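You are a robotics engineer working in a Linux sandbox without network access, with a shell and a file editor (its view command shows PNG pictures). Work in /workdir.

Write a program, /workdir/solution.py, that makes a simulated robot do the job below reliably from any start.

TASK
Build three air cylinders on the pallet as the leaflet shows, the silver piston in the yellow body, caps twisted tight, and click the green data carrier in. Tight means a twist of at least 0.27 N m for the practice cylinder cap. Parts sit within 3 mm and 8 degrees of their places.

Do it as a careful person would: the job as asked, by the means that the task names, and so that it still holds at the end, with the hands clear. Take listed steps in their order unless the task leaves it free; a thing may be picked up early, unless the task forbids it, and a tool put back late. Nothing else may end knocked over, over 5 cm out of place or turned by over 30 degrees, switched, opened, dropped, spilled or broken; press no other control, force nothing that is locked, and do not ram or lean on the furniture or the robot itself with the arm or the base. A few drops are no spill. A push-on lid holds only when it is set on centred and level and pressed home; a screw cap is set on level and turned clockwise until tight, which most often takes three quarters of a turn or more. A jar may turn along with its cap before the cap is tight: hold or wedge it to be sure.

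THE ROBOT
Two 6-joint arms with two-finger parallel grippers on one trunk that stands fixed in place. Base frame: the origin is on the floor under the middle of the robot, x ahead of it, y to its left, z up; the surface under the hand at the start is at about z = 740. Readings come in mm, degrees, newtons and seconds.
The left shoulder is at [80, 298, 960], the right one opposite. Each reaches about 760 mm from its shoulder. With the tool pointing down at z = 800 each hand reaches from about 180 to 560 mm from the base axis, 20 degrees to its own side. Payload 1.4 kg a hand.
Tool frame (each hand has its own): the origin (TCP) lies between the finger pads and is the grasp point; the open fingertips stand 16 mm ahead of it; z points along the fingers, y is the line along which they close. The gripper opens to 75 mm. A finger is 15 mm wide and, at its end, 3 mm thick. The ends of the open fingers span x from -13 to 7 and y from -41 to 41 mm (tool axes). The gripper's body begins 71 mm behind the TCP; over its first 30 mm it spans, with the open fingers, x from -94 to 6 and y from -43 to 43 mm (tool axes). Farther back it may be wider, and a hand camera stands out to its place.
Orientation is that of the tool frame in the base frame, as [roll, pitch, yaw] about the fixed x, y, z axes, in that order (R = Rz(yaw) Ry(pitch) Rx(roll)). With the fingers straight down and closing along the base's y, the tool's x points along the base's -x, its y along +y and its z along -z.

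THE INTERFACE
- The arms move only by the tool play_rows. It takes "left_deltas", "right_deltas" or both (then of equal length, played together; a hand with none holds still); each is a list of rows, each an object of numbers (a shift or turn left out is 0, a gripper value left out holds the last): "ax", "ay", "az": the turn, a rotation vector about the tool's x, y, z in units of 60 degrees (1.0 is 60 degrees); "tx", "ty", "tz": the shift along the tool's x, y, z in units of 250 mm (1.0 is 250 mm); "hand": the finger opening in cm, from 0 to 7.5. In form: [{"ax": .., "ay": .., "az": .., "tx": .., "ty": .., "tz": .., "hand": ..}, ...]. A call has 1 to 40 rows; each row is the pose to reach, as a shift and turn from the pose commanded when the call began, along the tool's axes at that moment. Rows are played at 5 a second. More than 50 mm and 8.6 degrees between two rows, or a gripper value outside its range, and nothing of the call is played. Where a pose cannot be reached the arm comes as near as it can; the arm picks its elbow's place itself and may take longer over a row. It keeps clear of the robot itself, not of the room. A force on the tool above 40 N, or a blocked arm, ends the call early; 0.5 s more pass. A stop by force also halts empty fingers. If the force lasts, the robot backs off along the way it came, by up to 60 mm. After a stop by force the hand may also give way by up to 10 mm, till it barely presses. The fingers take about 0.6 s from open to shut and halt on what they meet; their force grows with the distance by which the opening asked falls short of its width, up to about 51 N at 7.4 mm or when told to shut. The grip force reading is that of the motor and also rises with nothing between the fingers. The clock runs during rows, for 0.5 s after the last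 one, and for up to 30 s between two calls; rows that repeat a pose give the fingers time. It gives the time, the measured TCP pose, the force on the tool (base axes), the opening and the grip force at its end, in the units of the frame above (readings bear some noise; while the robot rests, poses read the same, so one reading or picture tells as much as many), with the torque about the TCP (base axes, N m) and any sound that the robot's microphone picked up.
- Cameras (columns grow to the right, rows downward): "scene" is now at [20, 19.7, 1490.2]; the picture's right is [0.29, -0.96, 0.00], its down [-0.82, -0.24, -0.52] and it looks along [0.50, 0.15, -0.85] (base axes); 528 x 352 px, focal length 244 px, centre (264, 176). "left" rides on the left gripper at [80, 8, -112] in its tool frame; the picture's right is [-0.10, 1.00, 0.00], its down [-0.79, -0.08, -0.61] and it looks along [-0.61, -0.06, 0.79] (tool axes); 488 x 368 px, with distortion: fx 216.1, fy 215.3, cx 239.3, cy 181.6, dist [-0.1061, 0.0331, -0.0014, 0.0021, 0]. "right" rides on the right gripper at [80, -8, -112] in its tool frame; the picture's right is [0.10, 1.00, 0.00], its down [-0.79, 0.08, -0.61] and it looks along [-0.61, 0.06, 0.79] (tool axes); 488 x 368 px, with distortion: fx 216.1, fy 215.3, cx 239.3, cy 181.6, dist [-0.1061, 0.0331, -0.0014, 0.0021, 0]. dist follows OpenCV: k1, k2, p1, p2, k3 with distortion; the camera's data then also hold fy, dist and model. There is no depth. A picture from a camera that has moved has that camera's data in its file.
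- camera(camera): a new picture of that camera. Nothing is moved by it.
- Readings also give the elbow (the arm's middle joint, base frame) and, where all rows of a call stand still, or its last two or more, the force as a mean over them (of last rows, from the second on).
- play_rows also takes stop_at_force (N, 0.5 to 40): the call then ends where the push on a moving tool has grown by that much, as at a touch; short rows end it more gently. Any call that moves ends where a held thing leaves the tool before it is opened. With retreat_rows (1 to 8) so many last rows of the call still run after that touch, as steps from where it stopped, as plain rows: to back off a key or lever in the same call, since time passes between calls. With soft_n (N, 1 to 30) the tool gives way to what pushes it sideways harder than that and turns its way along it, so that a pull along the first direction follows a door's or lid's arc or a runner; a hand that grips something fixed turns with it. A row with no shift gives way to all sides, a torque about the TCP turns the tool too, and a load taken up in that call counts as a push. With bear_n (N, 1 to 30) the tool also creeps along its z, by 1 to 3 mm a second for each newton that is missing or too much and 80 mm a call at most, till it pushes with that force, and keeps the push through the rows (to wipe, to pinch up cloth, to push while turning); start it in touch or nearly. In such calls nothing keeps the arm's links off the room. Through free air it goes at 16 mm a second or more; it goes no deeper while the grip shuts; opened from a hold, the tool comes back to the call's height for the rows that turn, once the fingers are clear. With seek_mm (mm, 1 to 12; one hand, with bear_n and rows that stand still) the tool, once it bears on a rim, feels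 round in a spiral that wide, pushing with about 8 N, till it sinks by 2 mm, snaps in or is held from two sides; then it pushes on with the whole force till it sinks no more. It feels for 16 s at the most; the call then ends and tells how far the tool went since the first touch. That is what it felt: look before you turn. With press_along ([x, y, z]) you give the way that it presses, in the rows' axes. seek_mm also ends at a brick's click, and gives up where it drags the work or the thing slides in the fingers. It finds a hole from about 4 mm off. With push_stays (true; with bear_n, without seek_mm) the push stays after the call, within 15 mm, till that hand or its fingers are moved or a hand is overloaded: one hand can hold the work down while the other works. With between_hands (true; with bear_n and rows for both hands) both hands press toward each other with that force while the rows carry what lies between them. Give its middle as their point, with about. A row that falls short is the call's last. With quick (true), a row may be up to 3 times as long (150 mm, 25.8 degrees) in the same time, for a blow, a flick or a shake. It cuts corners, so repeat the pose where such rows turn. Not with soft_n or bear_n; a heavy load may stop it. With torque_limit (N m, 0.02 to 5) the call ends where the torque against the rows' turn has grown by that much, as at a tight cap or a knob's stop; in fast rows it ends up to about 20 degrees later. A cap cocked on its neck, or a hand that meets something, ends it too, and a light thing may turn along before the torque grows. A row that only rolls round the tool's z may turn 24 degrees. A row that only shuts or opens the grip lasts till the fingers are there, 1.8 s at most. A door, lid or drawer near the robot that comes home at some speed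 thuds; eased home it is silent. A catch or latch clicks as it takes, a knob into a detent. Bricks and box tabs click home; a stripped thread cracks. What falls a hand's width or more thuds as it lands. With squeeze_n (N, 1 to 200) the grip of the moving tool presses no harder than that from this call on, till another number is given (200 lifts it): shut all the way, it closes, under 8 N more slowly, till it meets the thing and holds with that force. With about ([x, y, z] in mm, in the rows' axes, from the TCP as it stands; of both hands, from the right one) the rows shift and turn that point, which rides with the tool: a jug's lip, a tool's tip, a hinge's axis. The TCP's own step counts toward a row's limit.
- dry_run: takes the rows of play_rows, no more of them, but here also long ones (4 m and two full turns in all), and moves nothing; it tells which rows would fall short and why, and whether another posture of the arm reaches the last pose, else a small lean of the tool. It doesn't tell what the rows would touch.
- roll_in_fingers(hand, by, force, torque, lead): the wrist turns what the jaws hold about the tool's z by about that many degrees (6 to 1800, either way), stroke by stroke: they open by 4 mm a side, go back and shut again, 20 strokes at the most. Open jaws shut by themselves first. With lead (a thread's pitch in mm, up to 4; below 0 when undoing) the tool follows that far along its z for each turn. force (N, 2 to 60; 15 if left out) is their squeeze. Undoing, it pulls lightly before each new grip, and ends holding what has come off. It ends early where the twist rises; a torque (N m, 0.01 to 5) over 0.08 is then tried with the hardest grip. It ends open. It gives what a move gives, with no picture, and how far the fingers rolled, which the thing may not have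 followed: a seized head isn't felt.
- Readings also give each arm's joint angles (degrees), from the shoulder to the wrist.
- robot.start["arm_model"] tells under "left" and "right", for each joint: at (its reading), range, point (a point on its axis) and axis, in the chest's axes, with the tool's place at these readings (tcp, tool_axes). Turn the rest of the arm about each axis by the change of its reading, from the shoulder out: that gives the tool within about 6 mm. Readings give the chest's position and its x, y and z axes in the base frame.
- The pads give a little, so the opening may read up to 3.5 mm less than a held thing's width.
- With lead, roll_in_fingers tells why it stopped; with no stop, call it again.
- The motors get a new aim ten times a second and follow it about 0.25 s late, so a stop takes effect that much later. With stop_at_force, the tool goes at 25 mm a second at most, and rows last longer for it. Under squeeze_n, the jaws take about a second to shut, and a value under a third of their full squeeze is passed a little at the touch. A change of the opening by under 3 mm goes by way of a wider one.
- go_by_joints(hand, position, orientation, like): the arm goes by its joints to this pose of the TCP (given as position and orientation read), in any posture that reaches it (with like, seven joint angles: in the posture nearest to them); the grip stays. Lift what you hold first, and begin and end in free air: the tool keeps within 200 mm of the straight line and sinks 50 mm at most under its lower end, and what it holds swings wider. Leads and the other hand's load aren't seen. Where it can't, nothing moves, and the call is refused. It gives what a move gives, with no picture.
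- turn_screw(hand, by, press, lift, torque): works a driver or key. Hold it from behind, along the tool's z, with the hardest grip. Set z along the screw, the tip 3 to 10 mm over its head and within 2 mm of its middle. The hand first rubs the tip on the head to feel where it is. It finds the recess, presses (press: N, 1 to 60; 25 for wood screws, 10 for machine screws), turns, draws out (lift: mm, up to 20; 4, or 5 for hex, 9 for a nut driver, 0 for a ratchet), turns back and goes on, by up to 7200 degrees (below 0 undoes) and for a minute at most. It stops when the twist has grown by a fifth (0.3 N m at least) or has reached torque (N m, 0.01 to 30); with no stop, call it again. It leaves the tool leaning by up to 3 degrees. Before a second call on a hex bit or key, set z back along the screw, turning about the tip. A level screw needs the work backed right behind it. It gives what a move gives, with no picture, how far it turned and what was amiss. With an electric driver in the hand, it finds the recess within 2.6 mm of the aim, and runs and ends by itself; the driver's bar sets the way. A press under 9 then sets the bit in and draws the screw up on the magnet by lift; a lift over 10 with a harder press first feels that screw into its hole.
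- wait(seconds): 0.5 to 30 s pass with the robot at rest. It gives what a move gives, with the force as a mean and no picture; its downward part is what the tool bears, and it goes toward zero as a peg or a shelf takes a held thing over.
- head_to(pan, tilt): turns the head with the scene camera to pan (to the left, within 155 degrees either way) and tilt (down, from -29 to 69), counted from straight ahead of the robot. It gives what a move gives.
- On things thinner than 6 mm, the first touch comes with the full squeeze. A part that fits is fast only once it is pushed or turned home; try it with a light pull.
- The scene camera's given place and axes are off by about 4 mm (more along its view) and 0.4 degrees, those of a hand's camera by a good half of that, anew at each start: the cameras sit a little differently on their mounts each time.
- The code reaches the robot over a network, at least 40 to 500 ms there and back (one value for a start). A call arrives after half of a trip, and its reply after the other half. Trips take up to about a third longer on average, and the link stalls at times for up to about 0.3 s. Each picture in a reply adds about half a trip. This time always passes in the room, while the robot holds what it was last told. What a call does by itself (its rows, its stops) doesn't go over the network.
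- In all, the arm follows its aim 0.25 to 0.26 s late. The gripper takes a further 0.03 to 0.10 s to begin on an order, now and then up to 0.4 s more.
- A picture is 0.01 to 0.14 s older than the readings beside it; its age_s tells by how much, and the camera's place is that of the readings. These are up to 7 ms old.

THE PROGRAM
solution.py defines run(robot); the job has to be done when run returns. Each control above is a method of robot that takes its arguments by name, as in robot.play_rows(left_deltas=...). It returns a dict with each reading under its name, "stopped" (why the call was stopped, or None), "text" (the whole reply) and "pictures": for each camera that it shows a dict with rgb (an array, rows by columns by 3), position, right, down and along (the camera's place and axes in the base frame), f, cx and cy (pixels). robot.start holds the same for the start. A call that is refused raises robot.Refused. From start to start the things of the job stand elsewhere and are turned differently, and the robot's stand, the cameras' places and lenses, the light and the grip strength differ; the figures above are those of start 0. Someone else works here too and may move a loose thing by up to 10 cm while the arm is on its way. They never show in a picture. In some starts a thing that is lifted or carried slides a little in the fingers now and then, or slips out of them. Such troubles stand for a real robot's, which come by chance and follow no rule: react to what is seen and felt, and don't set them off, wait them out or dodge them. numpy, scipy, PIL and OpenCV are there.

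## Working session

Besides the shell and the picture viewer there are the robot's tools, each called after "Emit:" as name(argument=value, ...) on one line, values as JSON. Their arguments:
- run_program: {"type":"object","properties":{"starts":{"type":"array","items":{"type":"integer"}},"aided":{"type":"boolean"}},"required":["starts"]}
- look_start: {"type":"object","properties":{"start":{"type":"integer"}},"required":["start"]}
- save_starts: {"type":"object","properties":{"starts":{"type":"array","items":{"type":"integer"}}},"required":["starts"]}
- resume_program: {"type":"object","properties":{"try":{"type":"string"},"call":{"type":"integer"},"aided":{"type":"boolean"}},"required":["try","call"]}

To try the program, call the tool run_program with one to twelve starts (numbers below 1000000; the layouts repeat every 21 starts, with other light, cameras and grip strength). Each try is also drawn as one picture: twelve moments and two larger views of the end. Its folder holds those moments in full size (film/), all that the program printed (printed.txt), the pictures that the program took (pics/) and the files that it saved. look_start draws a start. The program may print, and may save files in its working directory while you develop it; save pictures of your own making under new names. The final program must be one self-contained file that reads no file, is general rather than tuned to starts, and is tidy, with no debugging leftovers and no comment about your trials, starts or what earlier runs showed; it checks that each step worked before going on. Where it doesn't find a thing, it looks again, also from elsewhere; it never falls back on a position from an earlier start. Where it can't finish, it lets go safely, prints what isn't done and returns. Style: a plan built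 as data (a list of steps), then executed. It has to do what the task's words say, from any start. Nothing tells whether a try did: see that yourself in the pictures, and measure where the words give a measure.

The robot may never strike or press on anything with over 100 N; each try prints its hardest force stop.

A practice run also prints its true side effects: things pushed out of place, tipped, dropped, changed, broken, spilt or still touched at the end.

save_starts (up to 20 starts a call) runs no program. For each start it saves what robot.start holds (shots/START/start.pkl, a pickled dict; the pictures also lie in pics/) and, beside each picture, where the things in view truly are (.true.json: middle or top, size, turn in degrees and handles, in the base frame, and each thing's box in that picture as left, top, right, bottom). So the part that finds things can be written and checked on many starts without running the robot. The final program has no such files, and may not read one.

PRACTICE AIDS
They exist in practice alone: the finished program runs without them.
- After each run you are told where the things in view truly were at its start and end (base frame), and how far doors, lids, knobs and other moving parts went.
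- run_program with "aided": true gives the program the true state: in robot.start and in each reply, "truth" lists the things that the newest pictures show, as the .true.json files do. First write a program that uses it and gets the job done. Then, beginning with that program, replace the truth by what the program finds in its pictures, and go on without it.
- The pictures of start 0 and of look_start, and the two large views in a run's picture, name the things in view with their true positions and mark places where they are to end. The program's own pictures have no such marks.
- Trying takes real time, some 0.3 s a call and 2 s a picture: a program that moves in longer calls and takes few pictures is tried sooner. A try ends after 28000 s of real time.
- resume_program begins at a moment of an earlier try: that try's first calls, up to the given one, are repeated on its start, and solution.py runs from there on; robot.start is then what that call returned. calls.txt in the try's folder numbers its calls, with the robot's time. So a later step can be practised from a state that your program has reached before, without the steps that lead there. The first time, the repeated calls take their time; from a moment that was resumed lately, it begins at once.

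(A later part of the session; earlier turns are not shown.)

Emit:
run_program(starts=[63,66], aided=true)

```text
start 63: the program ran to its end; ended at 963 s after 639 calls; force stops 0; side effects: none; picture: runs/028_start63/film.png
truly, at the start (base frame, mm): practice pallet middle [490.0, 135.0, 754.0], turned -90.0 degrees; red practice cylinder body middle [558.0, 531.0, 755.0], turned -24.0 degrees; black practice piston middle [477.0, -264.0, 754.0], turned -2.0 degrees; practice spring middle [374.0, 209.0, 750.0], turned -38.0 degrees; yellow practice cylinder body middle [393.0, 520.0, 755.0], turned -164.0 degrees; silver practice piston middle [608.0, 6.0, 754.0], turned -43.0 degrees; practice spring middle [584.0, 194.0, 750.0], turned 44.0 degrees; white practice cylinder body middle [389.0, 378.0, 755.0], turned 120.0 degrees; black practice piston middle [402.0, -17.0, 754.0], turned 133.0 degrees; practice spring middle [361.0, -37.0, 750.0], turned 171.0 degrees; practice cylinder cap middle [552.0, 461.0, 768.0], turned -90.0 degrees; practice cylinder cap middle [552.0, 385.0, 768.0], turned -90.0 degrees; practice cylinder cap middle [552.0, 309.0, 768.0], turned -90.0 degrees; data carrier middle [361.0, 157.0, 750.0], turned 161.0 degrees; piston and spring board middle [519.0, -116.0, 747.0], turned -88.0 degrees; cylinder shell board middle [510.0, 385.0, 753.0], turned -90.0 degrees
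truly, at the end (base frame, mm): practice pallet middle [490.0, 135.0, 754.0], turned -90.0 degrees; red practice cylinder body middle [268.0, -489.0, 764.0], turned 61.0 degrees; yellow practice cylinder body middle [503.0, 135.0, 777.0], turned 142.0 degrees; white practice cylinder body middle [503.0, 61.0, 777.0], turned 77.0 degrees; practice cylinder cap middle [280.0, -497.0, 764.0], turned 59.0 degrees; practice cylinder cap middle [507.0, 133.0, 797.0], turned -121.0 degrees; practice cylinder cap middle [503.0, 61.0, 791.0], turned -119.0 degrees; data carrier middle [361.0, 157.0, 750.0], turned 161.0 degrees; cylinder shell board middle [510.0, 385.0, 753.0], turned -90.0 degrees
r [494.9 207.5 779.8] l yaw-12 tilt10 c0.0 lean 0
  #560   held [ 3.9  0.1 36.1] w 46.8 q0.73 n80 s3 [ 0.2  0.7 -0.4] true [504.0, 209.0] z[806.0, 836.0] tilt 0 yaw -106.0 est-true [-8.3 -1.3  0.5]
  #564 find_fixture piston board True [ 511.3 -119.9  740. ]
  #578 handed over [ 7.6 -0.1 10.4] 47.1
  #580 find_fixture piston board True [ 511.3 -119.9  740. ]
  #582 find_fixture piston board True [ 511.3 -119.9  740. ]
  #582 find_fixture shell board True [500.8 383.4 740. ]
  #584 find_fixture piston board True [ 511.3 -119.9  740. ]
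  #584 NOT tracked red cylinder held q0.29 n110 s8 [ 0.3 -0.7 -0.5] true [380.0, 64.0] z[834.0, 884.0] tilt 19 yaw -136.0 est-true [-8.2 -1.4  7.9]
  #599 find_fixture piston board True [ 511.3 -119.9  740. ]
  #599 NOT tracked red cylinder held q0.11 n109 s0 [-0.2 -0.1 -0.2] true [379.0, 63.0] z[830.0, 881.0] tilt 20 yaw -136.0 est-true [-7.2 -0.4 12. ]
  #603 from above [ 0.2  0.9 30.7] 39.0 true [379.0, 63.0] z[830.0, 881.0] tilt 20 yaw -136.0 est-true [-7.2 -0.4 12. ]
  #614 twist [(15, 0.05), (35, 0.06), (55, 0.1), (62, 0.07), (69, 0.04), (76, 0.11), (83, 0.31), (90, 0.35), (97, 0.43), (104, 0.52), (111, 0.59)] True
  #619 find_fixture piston board True [ 511.3 -119.9  740. ]
  #619 NOT tracked red cylinder held q0.05 n110 s1 [-0.   0.5 -0. ] true [371.0, 72.0] z[833.0, 884.0] tilt 19 yaw -133.0 est-true [ 0.8 -9.4  9. ]
tighten red - the red cylinder is not where it was
#622 tighten red cpu 121
  #626 take red cylinder [ 234.9 -482.   951.8] l yaw-40 tilt10 c0.1 lean 91
  #628 NOT tracked red cylinder held none true [237.0, -476.0] z[927.0, 978.0] tilt 92 yaw 8.0 est-true [-4.  -4.4 -0.1]
tighten red - the red cylinder is not where it was
#630 tighten red cpu 122
  #632 heard thud, thud
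  #634 NOT tracked red cylinder held q0.01 n90 s0 [-0.  0.  0.] true [268.0, -489.0] z[737.0, 791.0] tilt 90 yaw 61.0 est-true [-28.3   1.7 229.7]
  #634 NOT tracked red cylinder held q0.02 n90 s0 [ 0.1 -1.6  1.3] true [268.0, -489.0] z[737.0, 791.0] tilt 90 yaw 61.0 est-true [-28.3   1.7 229.7]
  #634 NOT tracked red cylinder held q0.01 n90 s0 [-0.  0.  0.] true [268.0, -489.0] z[737.0, 791.0] tilt 90 yaw 61.0 est-true [-28.3   1.7 229.7]
tighten red - the red cylinder is not where it was
#636 tighten red cpu 122
  #639 NOT tracked red cylinder  q0.04 n68 s0 [-0.2 -0.2 -0.1] true [268.0, -489.0] z[737.0, 791.0] tilt 90 yaw 61.0 est-true [-27.8   1.9 228.8]
tighten red - the red cylinder is not where it was
calls 640 pictures 150 cpu 122

start 66: the program ran to its end; ended at 738 s after 611 calls; force stops 0; side effects: none; picture: runs/028_start66/film.png
truly, at the start (base frame, mm): practice pallet middle [493.0, 73.0, 754.0], turned -90.0 degrees; red practice cylinder body middle [570.0, 502.0, 755.0], turned 139.0 degrees; black practice piston middle [402.0, -234.0, 754.0], turned -65.0 degrees; practice spring middle [516.0, -306.0, 750.0], turned 23.0 degrees; yellow practice cylinder body middle [390.0, 423.0, 755.0], turned 60.0 degrees; silver practice piston middle [635.0, -163.0, 754.0], turned 60.0 degrees; practice spring middle [370.0, -15.0, 750.0], turned 28.0 degrees; white practice cylinder body middle [658.0, 376.0, 755.0], turned 46.0 degrees; black practice piston middle [444.0, -280.0, 754.0], turned 72.0 degrees; practice spring middle [393.0, 70.0, 750.0], turned 173.0 degrees; practice cylinder cap middle [558.0, 416.0, 768.0], turned -89.0 degrees; practice cylinder cap middle [560.0, 340.0, 768.0], turned -89.0 degrees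; practice cylinder cap middle [562.0, 264.0, 768.0], turned -89.0 degrees; data carrier middle [604.0, -205.0, 750.0], turned -91.0 degrees; piston and spring board middle [510.0, -155.0, 747.0], turned -90.0 degrees; cylinder shell board middle [518.0, 339.0, 753.0], turned -89.0 degrees
truly, at the end (base frame, mm): practice pallet middle [493.0, 73.0, 754.0], turned -90.0 degrees; red practice cylinder body middle [269.0, -497.0, 764.0], turned -118.0 degrees; yellow practice cylinder body middle [506.0, 73.0, 777.0], turned 16.0 degrees; white practice cylinder body middle [506.0, 0.0, 777.0], turned 4.0 degrees; practice cylinder cap middle [281.0, -504.0, 764.0], turned 60.0 degrees; practice cylinder cap middle [506.0, 73.0, 791.0], turned -123.0 degrees; practice cylinder cap middle [506.0, 0.0, 791.0], turned -117.0 degrees; data carrier middle [604.0, -205.0, 750.0], turned -91.0 degrees; cylinder shell board middle [518.0, 339.0, 753.0], turned -89.0 degrees
 take red cylinder [502.4 148.6 779.2] l yaw-19 tilt15 c0.2 lean 0
  #548   held [ 6.7  0.  36.3] w 46.8 q0.78 n52 s0 [ 0.1  0.3 -0. ] true [507.0, 147.0] z[807.0, 837.0] tilt 0 yaw 96.0 est-true [-4.3  1.5 -0.2]
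  #552 find_fixture piston board True [ 507.6 -155.5  740. ]
  #560 find_fixture pallet True [489.3  73.4 740.1]
  #565 handed over [ 9.1 -0.  11.4] 47.0
  #567 find_fixture piston board True [ 507.6 -155.5  740. ]
  #569 find_fixture piston board True [ 507.6 -155.5  740. ]
  #571 find_fixture piston board True [ 507.6 -155.5  740. ]
  #571 NOT tracked red cylinder held q0.12 n110 s1 [-0.2 -0.2 -0.2] true [375.0, 62.0] z[833.0, 879.0] tilt 20 yaw 74.0 est-true [-4.2  3.9 10.7]
  #574 find_fixture piston board True [ 507.6 -155.5  740. ]
  #574 NOT tracked red cylinder held q0.10 n110 s0 [ 0.   0.1 -0.1] true [374.0, 61.0] z[829.0, 876.0] tilt 20 yaw 74.0 est-true [-3.2  4.9 14.7]
  #577 from above [-1.  -1.1 32.5] 38.8 true [374.0, 61.0] z[829.0, 876.0] tilt 20 yaw 74.0 est-true [-3.2  4.9 14.7]
  #587 twist [(15, 0.03), (35, 0.04), (55, 0.01), (62, 0.04), (69, 0.04), (76, 0.13), (83, 0.34), (90, 0.52), (97, 0.56), (104, 0.66)] True
  #592 find_fixture piston board True [ 507.6 -155.5  740. ]
  #592 NOT tracked red cylinder held q0.04 n110 s0 [ 0.2 -0.   0. ] true [370.0, 67.0] z[834.0, 881.0] tilt 20 yaw 76.0 est-true [ 0.7 -1.1  9.7]
tighten red - the red cylinder is not where it was
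#595 tighten red cpu 119
  #599 take red cylinder [ 232.6 -486.8  948.3] l yaw-39 tilt15 c0.3 lean 90
  #601 NOT tracked red cylinder held none true [230.0, -482.0] z[915.0, 983.0] tilt 100 yaw 71.0 est-true [ 0.8 -3.3 -0.6]
tighten red - the red cylinder is not where it was
#603 tighten red cpu 120
  #605 heard thud
  #606 NOT tracked red cylinder held q0.01 n90 s0 [-0.   0.1  0. ] true [269.0, -496.0] z[736.0, 792.0] tilt 90 yaw -121.0 est-true [-32.9   6.8 230.8]
  #606 NOT tracked red cylinder held q0.01 n90 s0 [ 0.1 -1.8  0.8] true [269.0, -496.0] z[736.0, 792.0] tilt 90 yaw -121.0 est-true [-32.9   6.8 230.8]
  #606 NOT tracked red cylinder held q0.01 n90 s0 [-0.   0.1  0. ] true [269.0, -496.0] z[736.0, 792.0] tilt 90 yaw -121.0 est-true [-32.9   6.8 230.8]
tighten red - the red cylinder is not where it was
#608 tighten red cpu 120
  #611 NOT tracked red cylinder  q0.01 n68 s0 [-0.  -0.1 -0. ] true [269.0, -497.0] z[737.0, 791.0] tilt 90 yaw -118.0 est-true [-32.9   7.6 231.2]
tighten red - the red cylinder is not where it was
calls 612 pictures 142 cpu 120
```

```bash
cd /workdir; ls -l --time-style=full-iso runs/028_start6*/solution.py runs/028_start6*/log.pkl runs/028_start6*/film.png; ls -l --time-style=full-iso runs/028_start63/pics | sed -n '2p;$p';ls -l --time-style=full-iso runs/028_start66/pics | sed -n '2p;$p'; sed '/tighten red/q' runs/028_start63/printed.txt | cut -c1-230
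```

```text
-rw-r--r-- 1 agent agent  1248027 1970-01-01 00:00:00.000000000 +0000 runs/028_start63/film.png
-rw-r--r-- 1 agent agent 85139315 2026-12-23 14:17:46.785892579 +0000 runs/028_start63/log.pkl
-rw-r--r-- 1 agent agent    94428 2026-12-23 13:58:38.199142916 +0000 runs/028_start63/solution.py
-rw-r--r-- 1 agent agent  1247008 1970-01-01 00:00:00.000000000 +0000 runs/028_start66/film.png
-rw-r--r-- 1 agent agent 80696513 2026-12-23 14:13:56.049902941 +0000 runs/028_start66/log.pkl
-rw-r--r-- 1 agent agent    94428 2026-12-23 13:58:39.025672042 +0000 runs/028_start66/solution.py
-rw-r--r-- 1 agent agent    277 1970-01-01 00:00:00.000000000 +0000 000_left.json
-rw-r--r-- 1 agent agent 262520 1970-01-01 00:00:00.000000000 +0000 695_right.png
-rw-r--r-- 1 agent agent    277 1970-01-01 00:00:00.000000000 +0000 000_left.json
-rw-r--r-- 1 agent agent 279163 1970-01-01 00:00:00.000000000 +0000 663_right.png
#0 look_around cpu 1
  #4 find_fixture pallet True [483.1 133.3 740. ]
  #4 find_fixture piston board True [ 511.7 -117.6  740. ]
  #4 find_fixture shell board False [0. 0. 0.]
  #7 find_fixture shell board True [500.5 384.5 740. ]
  #53 survey [('cap', (544, 308), 8.5), ('cap', (544, 384), 7.7), ('cap', (541, 463), 7.5), ('black piston', (393, -20), 7.0), ('spring', (576, 193), 4.9), ('black piston', (468, -266), 4.8), ('carrier', (351, 155), 4.5), ('white 
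#53 set_body red cpu 32
  #58 take red body [549.3 532.4 755. ] l yaw+70 tilt25 c2.3 lean 0
  #74   held [ 7.3 -0.2 28. ] w 47.3 q0.50 n13 s1 [0.9 0.4 0.8] true [557.0, 531.0] z[801.0, 831.0] tilt 1 yaw -24.0 est-true [-8.8 -0.  -0.4]
  #74 lead_in l yaw-12 tilt25 c0.6
  #89   foot [ 1.3 -0.1  6.3]
  #93   seated (True, array([-2.1,  0.7,  0.6]), np.float64(0.10195047238090145)) q0.86 n141 s1 [ 0.1 -0.5 -2.3] true [504.0, 209.0] z[762.0, 792.0] tilt 0 yaw -106.0 est-true [-9.7 -1.8 -0. ]
#93 set_body yellow cpu 36
  #98 take yellow body [383.9 518.7 755. ] l yaw+34 tilt10 c0.0 lean 0
  #108   held [ 3.6 -0.1 30.1] w 46.8 q0.86 n118 s4 [1.2 0.9 0.3] true [393.0, 521.0] z[808.0, 839.0] tilt 0 yaw -164.0 est-true [-9.5 -1.1 -1.5]
  #108 lead_in l yaw-21 tilt10 c0.0
  #118   foot [ 0.6 -0.3  5.1]
  #122   seated (True, array([-0.9,  0.2, -0.1]), np.float64(0.16225282664723895)) q0.90 n140 s0 [-0.2 -0.7 -0.7] true [504.0, 135.0] z[762.0, 792.0] tilt 0 yaw 142.0 est-true [-8.1 -3.3 -0. ]
#122 set_body white cpu 41
  #127 take white body [379.6 376.4 755. ] l yaw+13 tilt15 c0.2 lean 0
  #139   held [ 5.   0.1 31. ] w 46.8 q0.77 n80 s1 [ 0.4 -0.1 -0.3] true [387.0, 378.0] z[808.0, 838.0] tilt 0 yaw 120.0 est-true [-8.7 -1.9 -0.5]
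  #139 lead_in l yaw-29 tilt14 c0.1
  #149   foot [ 0.2 -0.7  5.9]
  #153   seated (True, array([-1.5,  1.1, -0.1]), np.float64(0.11272874330815601)) q0.94 n141 s2 [ 0.1 -1.3 -1.5] true [503.0, 62.0] z[762.0, 792.0] tilt 0 yaw 78.0 est-true [-6.9 -4.9 -0. ]
#153 put_inside black piston red cpu 45
  #159 take black piston [394.5 -22.4 753.5] l yaw-44 tilt10 c0.0 lean 0
  #173   held [ 4.1 -0.  31.3] w 8.3 none true [401.0, -16.0] z[803.0, 831.0] tilt 1 yaw 133.0 est-true [-7.7 -5.7  0.4]
  #173 lead_in l yaw-12 tilt9 c0.0
  #177 NOT tracked black piston held q0.34 n15 s0 [-0.1  0.1  0. ] true [503.0, 213.0] z[814.0, 842.0] tilt 0 yaw 165.0 est-true [-7.2 -3.6 -0.2]
  #177 NOT tracked black piston held q0.51 n15 s3 [ 0.2  4.1 -2.2] true [503.0, 213.0] z[814.0, 842.0] tilt 0 yaw 165.0 est-true [-7.2 -3.6 -0.2]
  #179 NOT tracked black piston held q0.18 n16 s0 [-0.  -0.2 -0.1] true [505.0, 211.0] z[799.0, 827.0] tilt 0 yaw 165.0 est-true [-8.1 -2.8  0.3]
  #179 NOT tracked black piston held q0.43 n28 s12 [-1.2 -6.9 -2.8] true [505.0, 211.0] z[799.0, 827.0] tilt 0 yaw 165.0 est-true [-8.1 -2.8  0.3]
  #186 NOT tracked black piston held q0.09 n15 s0 [ 0.1 -0.   0. ] true [505.0, 210.0] z[792.0, 820.0] tilt 1 yaw 165.0 est-true [-8.1 -3.2  0.5]
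  #188 NOT tracked black piston held q0.10 n22 s0 [ 0.1 -0.1  0.4] true [510.0, 209.0] z[792.0, 820.0] tilt 1 yaw 165.0 est-true [-13.8  -1.8   0.1]
  #188 NOT tracked black piston held q0.55 n29 s4 [-0.5 -3.7 -3.9] true [510.0, 209.0] z[792.0, 820.0] tilt 1 yaw 165.0 est-true [-13.8  -1.8   0.1]
  #189   foot [ 1.1  0.1 22.5]
  #193   seated (True, array([-1.2, -2.9,  0.3]), np.float64(9.680020300768845)) q0.43 n21 s20 [-3.3  0.  -0.4] true [504.0, 210.0] z[766.0, 793.0] tilt 0 yaw 111.0 est-true [-10.1  -5.5   0.6]
#193 put_inside silver piston yellow cpu 51
  #197 take silver piston [368.5 206.7 753.5] l yaw-17 tilt10 c0.0 lean 0
put_inside silver piston yellow - the fingers shut to 19 mm, which is not the part's width
#208 put_inside silver piston yellow cpu 55
  #213 take silver piston [602.1   0.9 753.5] r yaw+59 tilt40 c6.6 lean 0
  #215 find_fixture shell board True [501.  383.4 740. ]
  #220 find_fixture shell board True [501.  383.4 740. ]
  #223   held [10.5  0.1 27.8] w 8.3 q0.50 n14 s5 [-0.9 -0.2 -0.8] true [605.0, 5.0] z[798.0, 826.0] tilt 1 yaw -43.0 est-true [-4.8 -3.6 -0.2]
  #223 lead_in r yaw+45 tilt39 c2.6
  #254   foot [ 0.5  0.1 22. ]
  #258   seated (True, array([-0. , -0.2, -0.4]), np.float64(0.851978549805712)) q0.69 n29 s0 [-0.1 -0.5 -0. ] true [503.0, 134.0] z[766.0, 793.0] tilt 0 yaw -63.0 est-true [-7.4 -3.2  0.2]
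#258 put_inside black piston white cpu 69
  #262 take black piston [ 471.1 -268.   753.5] r yaw+4 tilt30 c2.1 lean 0
  #271   held [ 8.4  0.  29.6] w 8.3 q0.84 n203 s0 [0.1 0.5 0.2] true [476.0, -264.0] z[807.0, 835.0] tilt 0 yaw -2.0 est-true [-5.6 -3.5 -0.7]
  #271 lead_in r yaw+39 tilt29 c1.0
  #305   foot [-0.6 -1.1 21.7]
  #309   seated (True, array([0.1, 0.3, 0.9]), np.float64(0.69523452213889)) q0.66 n18 s0 [ 0.1  1.  -0.1] true [504.0, 62.0] z[766.0, 793.0] tilt 0 yaw 37.0 est-true [-8.3 -5.   0.5]
#309 put_inside spring red cpu 74
  #315 take spring [353.7 -41.9 750. ] l yaw-49 tilt5 c0.0 lean 0
  #325   held [ 1.3 -0.  27.1] w 19.0 none true [360.0, -37.0] z[801.0, 822.0] tilt 1 yaw 170.0 est-true [-7.1 -5.3  0.1]
  #325 lead_in l yaw-12 tilt5 c0.0
  #340   foot [-1.5  0.4 16.9]
  #344   seated (True, array([ 0.7, -0.2,  1.4]), np.float64(1.563411871817467)) q0.70 n20 s1 [ 0.   1.5 -0.6] true [503.0, 210.0] z[770.0, 791.0] tilt 0 yaw -153.0 est-true [-7.1 -2.4 -0.8]
#344 put_inside spring yellow cpu 81
  #349 take spring [363.9 207.3 750. ] l yaw-17 tilt10 c0.1 lean 0
  #358   held [ 3.3 -0.1 27.7] w 18.7 q0.85 n124 s0 [-0.1 -0.1 -0.1] true [372.0, 209.0] z[807.0, 828.0] tilt 0 yaw -38.0 est-true [-8.3 -2.1  0.1]
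  #358 lead_in l yaw-21 tilt10 c0.0
  #373   foot [ 0.4 -0.5 20.6]
  #377   seated (True, array([-0.2, -0.3,  0.2]), np.float64(2.1088112844363103)) q0.69 n17 s1 [-0.4  0.1 -0.2] true [504.0, 134.0] z[770.0, 791.0] tilt 0 yaw -42.0 est-true [-8.2 -2.7 -1.4]
#377 put_inside spring white cpu 86
  #382 take spring [573.9 193.8 750. ] l yaw-12 tilt15 c1.1 lean 0
  #395   held [ 2.5  0.  26.5] w 19.0 q0.52 n18 s6 [0.2 0.9 0.8] true [583.0, 195.0] z[802.0, 822.0] tilt 0 yaw 44.0 est-true [-8.1 -1.3  1.2]
  #395 lead_in l yaw-29 tilt14 c0.1
  #413   foot [-1.4  0.  17. ]
  #417   seated (True, array([-0.4, -0.8,  0.8]), np.float64(2.4083526988447237)) q0.64 n18 s2 [-0.9  0.8 -0.5] true [502.0, 61.0] z[770.0, 791.0] tilt 0 yaw 27.0 est-true [-6.5 -4.4 -1.2]
#417 put_inside cap red cpu 90
  #422 take cap [542.9 459.3 768. ] l yaw+18 tilt15 c0.2 lean 0
  #442   held [ 3.7  0.  21.8] w 46.8 q0.76 n54 s2 [0.4 0.8 0.5] true [551.0, 461.0] z[802.0, 814.0] tilt 0 yaw -90.0 est-true [-9.2 -1.9 -0.3]
  #442 lead_in l yaw-12 tilt14 c0.1
  #456   foot [-0.6 -0.2  5.1]
  #460   seated (True, array([-0.1, -0.1,  0.6]), np.float64(0.4107425164307331)) q0.92 n68 s0 [-0.1  0.4 -0.5] true [503.0, 209.0] z[785.0, 797.0] tilt 0 yaw -120.0 est-true [-8.  -1.5  0.3]
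#460 put_inside cap yellow cpu 95
  #465 take cap [543.  383.5 768. ] l yaw+10 tilt10 c0.0 lean 0
  #476   held [ 1.3  0.  21.5] w 46.8 q0.80 n93 s0 [ 0.3  0.3 -0.1] true [552.0, 385.0] z[805.0, 817.0] tilt 1 yaw -90.0 est-true [-9.4 -1.7  0.2]
  #476 lead_in l yaw-21 tilt9 c0.0
  #508   foot [ 2.7 -1.1  8.8]
  #512   seated (True, array([ 2.3, -0.8,  7.7]), np.float64(3.8976399423735266)) q0.84 n68 s24 [ 0.6  7.6 -3.6] true [507.0, 133.0] z[787.0, 806.0] tilt 7 yaw -121.0 est-true [-8.9 -2.1 -6.4]
#512 put_inside cap white cpu 102
  #516 take cap [543.  307.6 768. ] l yaw+1 tilt15 c0.2 lean 0
  #529   held [ 2.3  0.  21.3] w 46.8 q0.75 n75 s1 [ 0.4  0.3 -0.3] true [554.0, 309.0] z[807.0, 819.0] tilt 0 yaw -90.0 est-true [-9.6 -1.7 -0.4]
  #529 lead_in l yaw-29 tilt14 c0.1
  #543   foot [ 0.3 -0.5  6. ]
  #547   seated (True, array([-0.1,  0.3,  0.5]), np.float64(0.2529183240595955)) q0.94 n68 s0 [ 0.2  0.2 -0.5] true [503.0, 61.0] z[785.0, 797.0] tilt 0 yaw -119.0 est-true [-7.3 -3.2 -0.3]
#547 tighten red cpu 109
```

```bash
cd /workdir; sed '/tighten red/q' runs/028_start66/printed.txt | grep -v find_fixture | cut -c1-230
```

```text
#0 look_around cpu 1
  #53 survey [('cap', (552, 344), 7.5), ('cap', (555, 268), 7.2), ('cap', (550, 419), 6.8), ('black piston', (398, -234), 5.5), ('spring', (387, 71), 5.0), ('black piston', (440, -279), 4.9), ('carrier', (599, -205), 4.8), ('yello
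#53 set_body red cpu 37
  #58 take red body [562.6 506.6 755. ] l yaw+22 tilt20 c1.1 lean 0
  #71   held [ 5.7 -0.1 29.2] w 47.2 q0.73 n18 s1 [0.8 0.7 0.8] true [569.0, 502.0] z[803.0, 833.0] tilt 0 yaw 139.0 est-true [-6.6  4.6 -0.6]
  #71 lead_in l yaw-19 tilt20 c0.3
  #91   foot [-2.   0.8  0.9]
  #95   seated (True, array([-1.5,  0.6, -0.1]), np.float64(0.14179784225450962)) q0.83 n140 s0 [-0.1 -1.  -1.3] true [507.0, 147.0] z[762.0, 792.0] tilt 0 yaw 97.0 est-true [-5.7  2.2 -0. ]
#95 set_body yellow cpu 42
  #100 take yellow body [382.6 425.4 755. ] l yaw+21 tilt15 c0.2 lean 0
  #112   held [ 3.9  0.1 31.3] w 47.0 q0.75 n132 s0 [0.4 0.1 0.1] true [391.0, 423.0] z[809.0, 840.0] tilt 0 yaw 60.0 est-true [-6.9  3.  -1. ]
  #112 lead_in l yaw-27 tilt14 c0.1
  #125   foot [ 0.7 -0.4  5.5]
  #129   seated (True, array([-1.5,  0.5, -0.4]), np.float64(0.4836779340540509)) q0.91 n140 s1 [-0.4 -1.3 -1. ] true [506.0, 73.0] z[762.0, 792.0] tilt 0 yaw 12.0 est-true [-4.   0.8 -0. ]
#129 set_body white cpu 47
  #135 take white body [651.8 378.5 755. ] l yaw+8 tilt30 c3.5 lean 0
  #155   held [ 4.2  0.1 27.7] w 47.0 q0.55 n24 s1 [-0.   0.7  0.9] true [654.0, 376.0] z[797.0, 828.0] tilt 1 yaw 46.0 est-true [-5.5  2.8 -0.4]
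  #155 lead_in l yaw-34 tilt29 c0.9
  #168   foot [ 0.  -0.4  4.9]
  #172   seated (True, array([-1.1,  0.5, -0.8]), np.float64(0.32297919048914614)) q0.74 n138 s1 [-0.4 -1.2 -0.9] true [506.0, -1.0] z[762.0, 792.0] tilt 0 yaw 3.0 est-true [-3.3 -0.4 -0. ]
#172 put_inside black piston red cpu 52
  #177 take black piston [ 399.8 -236.1  753.5] l yaw-43 tilt40 c5.5 lean 0
  #191   held [12.7  0.1 26.3] w 8.2 q0.80 n156 s4 [ 1.6  0.7 -0.5] true [402.0, -235.0] z[802.0, 830.0] tilt 1 yaw -65.0 est-true [-2.2 -1.9  0.5]
  #191 lead_in l yaw-19 tilt40 c2.2
  #204 NOT tracked black piston held q0.45 n27 s0 [ 0. -0.  0.] true [508.0, 148.0] z[792.0, 820.0] tilt 1 yaw -41.0 est-true [-5.4  1.2  0.6]
  #204 NOT tracked black piston held q0.37 n14 s3 [-0.3 -5.5  2.7] true [508.0, 148.0] z[792.0, 820.0] tilt 1 yaw -41.0 est-true [-5.4  1.2  0.6]
  #207   foot [-1.6  0.7 16. ]
  #211   seated (True, array([0.1, 0.1, 0.1]), np.float64(0.8620513672780108)) q0.74 n14 s0 [0.1 0.1 0. ] true [507.0, 148.0] z[766.0, 793.0] tilt 0 yaw -37.0 est-true [-5.4  1.3  0.4]
#211 put_inside silver piston yellow cpu 56
  #217 take silver piston [ 635.  -163.2  753.5] r yaw+13 tilt35 c3.1 lean 0
  #231   held [ 9.3  0.1 27.4] w 8.2 q0.87 n22 s1 [ 0.6  0.7 -0.1] true [636.0, -162.0] z[804.0, 832.0] tilt 1 yaw 61.0 est-true [-1.3  0.4  0. ]
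  #231 lead_in r yaw+40 tilt35 c1.5
  #250   foot [-1.2 -1.4 11.6]
  #254   seated (True, array([ 0.1, -0.3, -0.2]), np.float64(0.9049746506073035)) q0.75 n31 s0 [-0.3 -0.3 -0.1] true [506.0, 72.0] z[766.0, 793.0] tilt 0 yaw 84.0 est-true [-4.1  0.6  0.4]
#254 put_inside black piston white cpu 60
  #262 take black piston [ 442.6 -280.6  753.5] r yaw+63 tilt25 c2.7 lean 0
  #275   held [ 8.1 -0.  30.5] w 8.0 q0.83 n123 s2 [-0.1  1.1  0.7] true [446.0, -281.0] z[808.0, 836.0] tilt 0 yaw 72.0 est-true [-1.2  0.7 -0.9]
  #275 lead_in r yaw+34 tilt24 c0.6
  #310   foot [-0.1 -0.3 19.1]
  #314   seated (True, array([0.1, 0.2, 0.3]), np.float64(0.38248517470692367)) q0.79 n20 s0 [0.1 0.4 0.1] true [506.0, -1.0] z[766.0, 793.0] tilt 0 yaw 44.0 est-true [-3.7 -0.6  0.7]
#314 put_inside spring red cpu 65
  #319 take spring [ 514.9 -306.6  750. ] r yaw-1 tilt40 c7.1 lean 0
  #332   held [ 8.9 -0.  24. ] w 18.8 q0.81 n119 s3 [-1.  -0.4 -0.3] true [516.0, -305.0] z[810.0, 831.0] tilt 0 yaw 23.0 est-true [-0.  -0.9 -0.9]
  #332 lead_in r yaw+46 tilt40 c3.5
  #358   foot [-0.1 -0.1 18.7]
  #362   seated (True, array([-1.5,  1.6,  0.8]), np.float64(4.695392988018882)) q0.76 n17 s7 [ 2.3  1.  -0. ] true [507.0, 146.0] z[770.0, 791.0] tilt 0 yaw 75.0 est-true [-5.9  4.5 -1.4]
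#362 put_inside spring yellow cpu 70
  #368 take spring [388.4  70.  750. ] l yaw-35 tilt15 c0.5 lean 0
  #379   held [ 3.7 -0.  27.4] w 18.8 q0.82 n31 s1 [-0.2 -0.3 -0.1] true [392.0, 70.0] z[807.0, 828.0] tilt 0 yaw 173.0 est-true [-4.3  0.4 -0.3]
  #379 lead_in l yaw-27 tilt14 c0.1
  #390   foot [-1.7  0.6 15.1]
  #394   seated (True, array([-0.1, -0.2,  0.2]), np.float64(1.2183402222408952)) q0.77 n15 s0 [-0.3  0.2 -0.2] true [506.0, 74.0] z[770.0, 791.0] tilt 0 yaw 177.0 est-true [-3.9 -0.7 -1.3]
#394 put_inside spring white cpu 78
  #399 take spring [365.5 -14.8 750. ] l yaw-46 tilt20 c1.4 lean 0
  #408   held [ 7.4 -0.  26.4] w 18.8 none true [371.0, -15.0] z[809.0, 830.0] tilt 1 yaw 28.0 est-true [-4.7 -1.4  1.2]
  #408 lead_in l yaw-34 tilt20 c0.6
  #424   foot [-0.7  1.1 18.9]
  #428   seated (True, array([-0.6, -0.6,  0.3]), np.float64(2.278410383312168)) q0.67 n18 s1 [-0.9  0.3 -0.2] true [506.0, -1.0] z[770.0, 791.0] tilt 0 yaw 40.0 est-true [-4.3 -0.9 -1. ]
#428 put_inside cap red cpu 86
  #432 take cap [550.9 417.8 767.9] l yaw+14 tilt15 c0.2 lean 0
  #444   held [ 1.7  0.  21.8] w 46.8 q0.81 n71 s1 [ 0.3  0.8 -0. ] true [557.0, 415.0] z[805.0, 818.0] tilt 0 yaw -89.0 est-true [-7.2  2.6 -0.9]
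  #444 lead_in l yaw-19 tilt14 c0.1
  #453   foot [-0.4  0.7  5.4]
  #457   seated (True, array([-0.2, -0.2,  0.3]), np.float64(0.3804526038632897)) q0.94 n68 s0 [-0.3  0.2 -0.3] true [507.0, 147.0] z[785.0, 797.0] tilt 0 yaw -121.0 est-true [-4.7  1.5 -0.4]
#457 put_inside cap yellow cpu 91
  #462 take cap [553.3 341.9 767.9] l yaw+5 tilt15 c0.2 lean 0
  #471   held [ 2.4  0.  21.4] w 47.0 q0.76 n89 s0 [0.  0.2 0.1] true [561.0, 340.0] z[807.0, 820.0] tilt 0 yaw -89.0 est-true [-6.5  2.3 -0.9]
  #471 lead_in l yaw-27 tilt15 c0.1
  #486   foot [ 0.7 -1.   6.3]
  #490 NOT tracked yellow body  q0.24 n27 s0 [-0.   0.  -0.1] true [506.0, 73.0] z[762.0, 792.0] tilt 0 yaw 16.0 est-true [-3.7  0.6 -0.3]
  #490   seated (True, array([-0.1,  0.6,  0.4]), np.float64(0.20294902994407163)) q0.92 n68 s0 [ 0.5  0.  -0.7] true [506.0, 73.0] z[785.0, 797.0] tilt 0 yaw -123.0 est-true [-3.8  1.1 -0.3]
#490 put_inside cap white cpu 97
  #495 take cap [556.  266.3 767.9] l yaw-4 tilt20 c0.8 lean 0
  #512   held [ 3.7 -0.  20.9] w 46.8 q0.70 n65 s5 [0.8 0.4 0.1] true [561.0, 264.0] z[806.0, 818.0] tilt 0 yaw -89.0 est-true [-5.7  2.8 -0.4]
  #512 lead_in l yaw-34 tilt19 c0.8
  #525   foot [-1.4  0.9  3. ]
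  #529   seated (True, array([0.4, 0.4, 0.1]), np.float64(0.5350298135696047)) q0.91 n68 s0 [0.6 0.1 0.1] true [506.0, 0.0] z[785.0, 797.0] tilt 0 yaw -117.0 est-true [-3.3 -0.8 -0.1]
#529 tighten red cpu 105
```

```bash
cd /workdir; python - <<'EOF'
import pickle
L=pickle.load(open('runs/028_start66/log.pkl','rb'))
seen=set()
for n,k,r in L[::-1]:
    for t in r.get('truth',[]):
        if t['name'] not in seen: seen.add(t['name']); print(t)
print([ (i,n,list(r['pictures'])) for i,(n,k,r) in enumerate(L) if r.get('pictures')][:12])
print(L[100][2].keys()); print(L[100][2]['text'])
EOF
ls runs/028_start66/pics | head -24; cat tools/ba.py | head -80; du -sh runs; df -h /workdir | tail -1
```

```text
{'name': 'practice pallet', 'centre': [493.0, 73.0, 754.0], 'size': [220.0, 120.0, 28.0], 'yaw': -90.0, 'tilt': 0, 'foot_top_z': [740.0, 768.0]}
{'name': 'red practice cylinder body', 'centre': [269.0, -497.0, 764.0], 'size': [48.0, 48.0, 30.0], 'yaw': -118.0, 'tilt': 90, 'foot_top_z': [737.0, 791.0]}
{'name': 'black practice piston', 'centre': [272.0, -498.0, 763.0], 'size': [23.0, 23.0, 28.0], 'yaw': -122.0, 'tilt': 89, 'foot_top_z': [747.0, 779.0]}
{'name': 'yellow practice cylinder body', 'centre': [506.0, 73.0, 777.0], 'size': [48.0, 48.0, 30.0], 'yaw': 16.0, 'tilt': 0, 'foot_top_z': [762.0, 792.0]}
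{'name': 'white practice cylinder body', 'centre': [506.0, 0.0, 777.0], 'size': [48.0, 48.0, 30.0], 'yaw': 4.0, 'tilt': 0, 'foot_top_z': [762.0, 792.0]}
{'name': 'practice cylinder cap', 'centre': [281.0, -504.0, 764.0], 'size': [48.0, 48.0, 12.0], 'yaw': 60.0, 'tilt': 90, 'foot_top_z': [730.0, 798.0]}
{'name': 'data carrier', 'centre': [604.0, -205.0, 750.0], 'size': [20.0, 20.0, 20.0], 'yaw': -91.0, 'tilt': 0, 'foot_top_z': [740.0, 759.0]}
{'name': 'cylinder shell board', 'centre': [518.0, 339.0, 753.0], 'size': [220.0, 160.0, 27.0], 'yaw': -89.0, 'tilt': 0, 'foot_top_z': [740.0, 767.0]}
{'name': 'piston and spring board', 'centre': [510.0, -155.0, 747.0], 'size': [200.0, 160.0, 14.0], 'yaw': -90.0, 'tilt': 0, 'foot_top_z': [740.0, 754.0]}
{'name': 'air cylinder leaflet', 'centre': [729.0, 80.0, 873.0], 'size': [420.0, 193.0, 265.0], 'yaw': -87.0, 'tilt': 0, 'foot_top_z': [740.0, 1005.0]}
{'name': 'practice spring', 'centre': [375.0, 67.0, 871.0], 'size': [20.0, 20.0, 20.0], 'yaw': 52.0, 'tilt': 18, 'foot_top_z': [857.0, 884.0]}
{'name': 'silver practice piston', 'centre': [507.0, 73.0, 779.0], 'size': [20.0, 20.0, 28.0], 'yaw': 85.0, 'tilt': 0, 'foot_top_z': [766.0, 793.0]}
{'name': 'notebook', 'centre': [770.0, 765.0, 746.0], 'size': [155.0, 210.0, 13.0], 'yaw': -84.0, 'tilt': 0, 'foot_top_z': [740.0, 753.0]}
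{'name': 'insulating tape', 'centre': [810.0, -615.0, 749.0], 'size': [62.0, 62.0, 19.0], 'yaw': 0.0, 'tilt': 0, 'foot_top_z': [740.0, 759.0]}
[(0, 'start', ['scene', 'right', 'left']), (4, 'camera', ['scene']), (7, 'camera', ['left']), (10, 'camera', ['left']), (13, 'camera', ['left']), (16, 'camera', ['left']), (19, 'camera', ['left']), (22, 'camera', ['left']), (25, 'camera', ['left']), (28, 'camera', ['left']), (32, 'camera', ['right']), (35, 'camera', ['right'])]
dict_keys(['stopped', 'text', 'time', 'left_position', 'left_orientation', 'left_contact_force', 'left_moment', 'left_gripper_width', 'left_gripper_force', 'left_joint angles', 'left_elbow', 'right_position', 'right_orientation', 'right_contact_force', 'right_moment', 'right_gripper_width', 'right_gripper_force', 'right_joint angles', 'right_elbow', "left joints allow a turn about the tool's z of", 'chest position', 'chest axes', 'head pan, tilt', 'truth', 'pictures'])
time: 143.9
left_position: [387.9, 427.3, 828.0]
left_orientation: [-176.9, 16.6, -156.4]
left_contact_force: [0.3, 0.0, -4.9]
left_moment: [0.13, -0.08, 0.11]
left_gripper_width: 75.0
left_gripper_force: 0.2
left_joint angles: [-22.7, 20.6, 0.0, 115.9, 26.8, 87.2, 0.9]
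left_elbow: [164.2, 342.9, 1207.1]
right_position: [224.8, -477.3, 964.8]
right_orientation: [-179.8, 0.2, 140.1]
right_contact_force: [2.6, -1.6, -0.1]
right_moment: [-0.01, -0.09, -0.07]
right_gripper_width: 75.0
right_gripper_force: 0.1
right_joint angles: [-45.9, 2.9, 0.0, 105.0, 71.8, 90.1, -6.0]
right_elbow: [83.0, -324.0, 1223.9]
left joints allow a turn about the tool's z of: [120.0, -120.0]
chest position: [-0.1, -0.2, 960.0]
chest axes: [[1.0, 0.0, 0.0], [0.0, 1.0, 0.0], [0.0, 0.0, 1.0]]
head pan, tilt: [8.0, 60.1]
000_left.json
000_left.png
000_right.json
000_right.png
000_scene.json
000_scene.png
005_scene.json
005_scene.png
009_left.json
009_left.png
013_left.json
013_left.png
016_left.json
016_left.png
020_left.json
020_left.png
024_left.json
024_left.png
028_left.json
028_left.png
032_left.json
032_left.png
036_left.json
036_left.png
"""Bundle adjustment: camera pose per picture, thing pose per (run,truth), lens per (run,hand), offsets per edge group."""
import sys; sys.path.insert(0,'/workdir/tools')
from rep import *
import scipy.sparse as sp, scipy.sparse.linalg as spl, collections
from gather import truth_pose
LENS=float(sys.argv[1]) if len(sys.argv)>1 else 1
def groups(name,sh,e):
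    out=[]
    for p,t,s in zip(e.points,e.tangents,e.sides):
        if isinstance(sh,Round):
            r=norm(p[:2]); n=name if 'body' not in name else ('ybody' if 'yellow' in name and r<18 else 'wbody' if 'white' in name else 'body')
            out.append(((n,round(r,1),'side' if abs(t[2])>.5 else round(p[2],1)),np.r_[unit(p[:2]),0],abs(t[2])<.5))
        else:
            pk=[(x,y,r) for x,y,r in sh.pockets if abs(norm(p[:2]-(x,y))-r)<1e-3]
            if pk: out.append(((name,'pocket',pk[0][2]),np.r_[unit(p[:2]-pk[0][:2]),0],True))
            else:
                k=int(abs(t[0])>.5); d=np.eye(3)[k]*np.sign(p[k]); lab=abs(p[k])<sh.half[k]-1
                out.append(((name,'label' if lab else 'xy'[k],round(p[k] if lab else abs(p[k]),1),round(p[2],1)),d,True))
    return out
idx={}; prior=[]
def block(key,sig):
    if key not in idx: idx[key]=np.arange(len(prior),len(prior)+len(sig)); prior.extend(sig)
    return idx[key]
pics=[]
for f in sorted(glob.glob('tmp/g_*.pkl')):
    last=None
    for i,o in enumerate(pickle.load(open(f,'rb'))):
        pl=[g for g in o['got'] if isinstance(SHAPES[g['name']],Plate)]
        if not pl: continue
        if last is not None and norm(o['cam'][0]-last)<25: continue
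        last=o['cam'][0]
        g=min(pl,key=lambda g:norm(g['rel'][0])); P,A=truth_pose(g['t']); sight=A@g['rel'][1].T; eye=P-sight@g['rel'][0]
        B=Belief(); B.put('scene',np.zeros(6),np.zeros(6)); v=View(o['pic'],B); v.hidden=o['hidden'].astype(np.float32); v.given=(eye,sight); v.slopes={}
        th=[]
        for t in o['truth']:
            n=short(t['name'])
            if n in SHAPES and truth_pose(t):
                T=Thing(B,n,SHAPES[n]); T.put(*truth_pose(t),np.zeros(6)); T.t=t; th.append(T)
        items=[]
        for T in th:
            p,A,_=v.relative(T); plate=isinstance(T.shape,Plate)
            if norm(p)>(330 if plate else 260) or p[2]<30: continue
            if not plate and (T.t['foot_top_z'][0] not in(740,762,751) or (T.t['foot_top_z'][0]==762 and o['width']<55)): continue
            e=visible_edges(v,T,p,A,th)
            if len(e.points)<12: continue
            G=groups(T.name,T.shape,e)
            items.append(dict(T=T,P=T.pose(),e=e,gi=np.array([block(g[0],[1,1]) for g in G]),gd=np.array([g[1] for g in G]),gz=np.array([g[2] for g in G]),
                              ti=block((f,T.name,tuple(T.t['centre'])),[.4,.4,.02 if T.t['foot_top_z'][0]==740 else .3,.4*DEG*plate+1e-6])))
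        pics.append(dict(v=v,items=items,ci=block((f,i),[30]*3+[.2]*3),li=block((f,o['hand'],'lens'),np.array([2,2,2,.01])*LENS+1e-7),f0=v.focal.copy(),c0=v.centre.copy(),d0=v.dist.copy(),given=(eye,sight)))
x=np.zeros(len(prior)); prior=np.array(prior); print(len(pics),len(x))
for it,reach in enumerate([3,3,2.5,2,2,2]):
    R,Cc,V,b,W=[],[],[],[],[]; n=0; stat=collections.defaultdict(list)
    for pc in pics:
        v=pc['v']; c=x[pc['ci']]; l=x[pc['li']]; eye,sight=pc['given'][0]+c[:3],rot(c[3:])@pc['given'][1]
        v.focal=pc['f0']+l[0]; v.centre=pc['c0']+l[1:3]; v.dist=pc['d0']+np.r_[l[3],0,0,0,0]
        for m in pc['items']:
            t=x[m['ti']]; P,A=m['P'][0]+t[:3],rot(UP*t[3])@m['P'][1]; e=m['e']
            pts=e.points+m['gd']*x[m['gi'][:,0]][:,None]+UP*(x[m['gi'][:,1]]*m['gz'])[:,None]
            e=Edges(pts,e.tangents,e.sides,e.colours); p,ax=(P-eye)@sight,sight.T@A
            found,nr,w=find_edges(v,e,p,ax,reach); ok=sample(v.hidden,found)<.1
            cam=pts@ax.T+p; u=v.pixels(cam); r=((found-u)*nr).sum(1)
            D=np.einsum('ni,nij->nj',nr,pixel_slopes(v,pts@ax.T,p)[:,:,:3])@sight.T; wp=pts@A.T+P
            xy=cam[:,:2]/cam[:,2:]; J=np.c_[-D,-np.cross(wp-eye,D),D,np.cross(wp-P,D)[:,2],(D*(m['gd']@A.T)).sum(1),D[:,2]*m['gz'],(nr*(u-v.centre)).sum(1)/216,nr,(nr*xy).sum(1)*216*(xy**2).sum(1)]
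            cols=np.c_[np.tile(np.r_[pc['ci'],m['ti']],(len(r),1)),m['gi'],np.tile(pc['li'],(len(r),1))]
            ww=w*ok/(1+(r/(.25*reach))**2)/.7**2
            R.append(np.repeat(np.arange(n,n+len(r)),J.shape[1])); Cc.append(cols.ravel()); V.append(J.ravel()); b.append(r); W.append(ww); n+=len(r)
            for g,a in zip(m['gi'][ok,0],(w*np.exp(-.5*(r/.8)**2))[ok]): stat[g].append(a)
    J=sp.csr_matrix((np.concatenate(V),(np.concatenate(R),np.concatenate(Cc))),shape=(n,len(x))); b=np.concatenate(b); W=np.concatenate(W)
    H=(J.T@sp.diags(W)@J+sp.diags(prior**-2.)).toarray(); x+=np.linalg.solve(H,J.T@(W*b)-x/prior**2); print('rms',np.sqrt((W*b*b).sum()/W.sum()).round(3),end=' ')
sd=np.sqrt(np.diag(np.linalg.inv(H))); print()
for k in sorted([k for k in idx if not k[0].startswith('tmp')],key=str):
    i=idx[k]
    if len(stat[i[0]])>10: print(*k,'|',x[i],sd[i],'q%.2f n%d'%(np.mean(stat[i[0]]),len(stat[i[0]])))
if LENS:
  for k in idx:
    if k[-1]=='lens': print(k[0][6:-4],k[1],x[idx[k]]*[1,1,1,100],sd[idx[k]]*[1,1,1,100])
d=collections.defaultdict(list)
for k in idx:
    if len(k)==3 and k[0].startswith('tmp') and k[-1]!='lens' and sd[idx[k]][0]<.3: d[k[1]].append(x[idx[k]][:2])
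print({k:(len(v),np.std(v).round(2)) for k,v in d.items()})
1.3G	runs
/dev/vda        252G  4.0G   78G   5% /
```

```bash
cd /workdir; cat tools/gather.py; ls tmp | head -80; for r in runs/02[0-4]* runs/01[0-8]*; do grep -h -E "true|body" $r/printed.txt | grep -E "762" | head -3 | cut -c1-150; done; cat start0/pics/*.true.json 2>/dev/null | head -c 600
```

```text
"""Collects (picture, camera pose, per-thing alignment) from logs with truth."""
import sys; sys.path.insert(0,'/workdir/tools')
from rep import *
def truth_pose(t):
    c=np.array(t['centre'],float); n=short(t['name'])
    if t['tilt']>3: return None
    c[2]=t['foot_top_z'][0]; return c,rot(UP*t['yaw']*DEG)
def entries(path):
    L=pickle.load(open(path,'rb'))
    if isinstance(L[0][1],dict) and 'time' in L[0][1]:
        yield 'start',L[0][1]
        for e in L[1:]:
            if e[0]=='j': yield 'j',e[1],e[2],e[3]
            if e[0]=='pic': yield 'pic',e[1],e[2],(e[3] if len(e)>3 else None)
    else:
        yield 'start',L[0][2]; A={h:Arm(Fake(L[0][2]),Belief(),h) for h in('left','right')}
        for n,kw,r in L[1:]:
            if n=='camera': yield 'pic',kw['camera'],r['pictures'][kw['camera']],r.get('truth')
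            for h,a in A.items():
                if n=='play_rows' and h+'_deltas' in kw:
                    o,F=a.chain(a.aim)[:2]; row=kw[h+'_deltas'][-1]; g=lambda ks:np.array([row.get(k,0) for k in ks]); a.take(r)
                    a.aim=a.solve(o+F@g(('tx','ty','tz'))*250,F@rot(g(('ax','ay','az'))*60*DEG),a.q)[0] if not r['stopped'] else a.q
                    yield 'j',h,a.aim,r
                if n=='go_by_joints' and kw['hand']==h:
                    a.take(r); a.aim=a.solve(np.array(kw['position']),Rotation.from_euler('xyz',kw['orientation'],degrees=True).as_matrix(),a.q)[0]; yield 'j',h,a.aim,r
def gather(path):
    out=[]; E=entries(path); st=next(E)[1]; B=Belief(); rb=Fake(st); arms={h:Arm(rb,B,h) for h in('left','right')}
    for h,a in arms.items():
        v=View(st['pictures'][h],B,a); v.hidden*=0; F=Fingers(a); adopt(v,F,match(v,F))
    pool={}; last=st['truth']
    for e in E:
        if e[0]=='j': a=arms[e[1]]; a.aim=e[2]; a.take(e[3]); continue
        if e[1]=='scene': continue
        a=arms[e[1]]; a.take_camera(e[2]); v=View(e[2],B,a); T=e[3] or last; things=[]; cnt={}
        for t in T:
            n=short(t['name'])
            if n in SHAPES and truth_pose(t):
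                cnt[n]=cnt.get(n,0)+1; th=pool.setdefault((n,cnt[n]),None) or Thing(B,n,SHAPES[n]); pool[n,cnt[n]]=th
                th.put(*truth_pose(t),[.5,.5,.3,0,0,.4*DEG*isinstance(th.shape,Plate)]); th.t=t; things.append(th)
        things.sort(key=lambda t:not isinstance(t.shape,Plate)); got=[]
        for th in things:
            p,A,sl=v.relative(th); plate=isinstance(th.shape,Plate)
            if norm(p)>(330 if plate else 230) or p[2]<30: continue
            f=match(v,th,things)
            if f and f.count>(50 if plate else 15) and f.quality>(.55 if plate else .3):
                got.append(dict(name=th.name,t=th.t,rel=(p+f.twist[:3],rot(f.twist[3:])@A),q=f.quality))
                if plate and f.surprise<50: adopt(v,th,f)
        out.append(dict(run=path,hand=e[1],pic=e[2],hidden=v.hidden>0,cam=v.pose()[:2],got=got,truth=T,width=a.width,tool=a.true_pose()))
    return out
if __name__=='__main__':
    for p in sys.argv[1:]:
        o=gather(p+'/log.pkl'); pickle.dump(o,open('/workdir/tmp/g_%s.pkl'%p.rstrip('/').split('/')[-1],'wb')); print(p,len(o),sum(len(x['got']) for x in o))
R.pkl
a.png
an1.py
an2.py
an3.py
an4.py
an5.py
an6.py
b.png
ba2.py
crops.py
dbg.py
e1.py
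e2.py
e3.py
f1.py
f2.py
f3.py
f4.py
f5.py
far.py
fing.py
g1.py
g_005_start17.pkl
g_005_start3.pkl
g_005_start9.pkl
g_006_start13.pkl
g_006_start15.pkl
g_006_start2.pkl
g_006_start4.pkl
g_006_start6.pkl
g_006_start7.pkl
g_010_start0.pkl
g_011_start0.pkl
g_012_start0.pkl
g_017_start0.pkl
h1.py
j.py
o1.txt
o2.txt
pal1.pkl
pal1.py
pal2.pkl
pk.py
prof
r0.pkl
r1.pkl
rect_pallet.npy
rect_piston_board.npy
rect_shell_board.npy
s1.py
snap0.pkl
snap1.pkl
t1.py
t10.py
t11.py
t12.py
t2.py
t3.py
t4.py
t5.py
t6.py
t7.py
t8.py
t9.py
v.py
views.pkl
vote.py
white body est-true [1.  0.1 0.1] tilt 0 est 0.0 z [762.0, 792.0] yaw 96.0
white body est-true [ 0.5 -1.  -0.4] tilt 0 est 0.0 z [762.0, 792.0] yaw -17.0
white body est-true [ 1.03 -4.54  0.02] tilt 0 est 0.0 z [762.0, 792.0] yaw 77.0
white body est-true [-0.95 -3.15  1.45] tilt 0 est 0.0 z [762.0, 792.0] yaw 77.0
white body est-true [-0.69 -3.91  0.01] tilt 0 est 0.0 z [762.0, 792.0] yaw 75.0
white body est-true [-2.36 -2.99  2.01] tilt 0 est 0.0 z [762.0, 792.0] yaw 75.0
white body est-true [-3.23 -3.7   1.31] tilt 0 est 0.0 z [762.0, 792.0] yaw 75.0
white body est-true [-2.1   1.4   0.97] tilt 0 est 0.3 z [762.0, 792.0] yaw 94.0
white body est-true [-0.27  0.44  0.02] tilt 0 est 0.0 z [762.0, 792.0] yaw 94.0
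white body est-true [-1.22  0.93  0.6 ] tilt 0 est 0.0 z [762.0, 792.0] yaw 94.0
white body est-true [-0.   1.1  0.4] tilt 0 est 0.0 z [762.0, 792.0] yaw 97.0
white body est-true [ 0.3 -1.7  0.6] tilt 0 est 0.0 z [762.0, 792.0] yaw 76.0
carrier est-true [-0.3 -0.7  0.4] tilt 1 est 0.8 z [762.0, 782.0] yaw 130.0
carrier est-true [-0.2 -1.   0.3] tilt 1 est 0.7 z [762.0, 782.0] yaw 130.0
```

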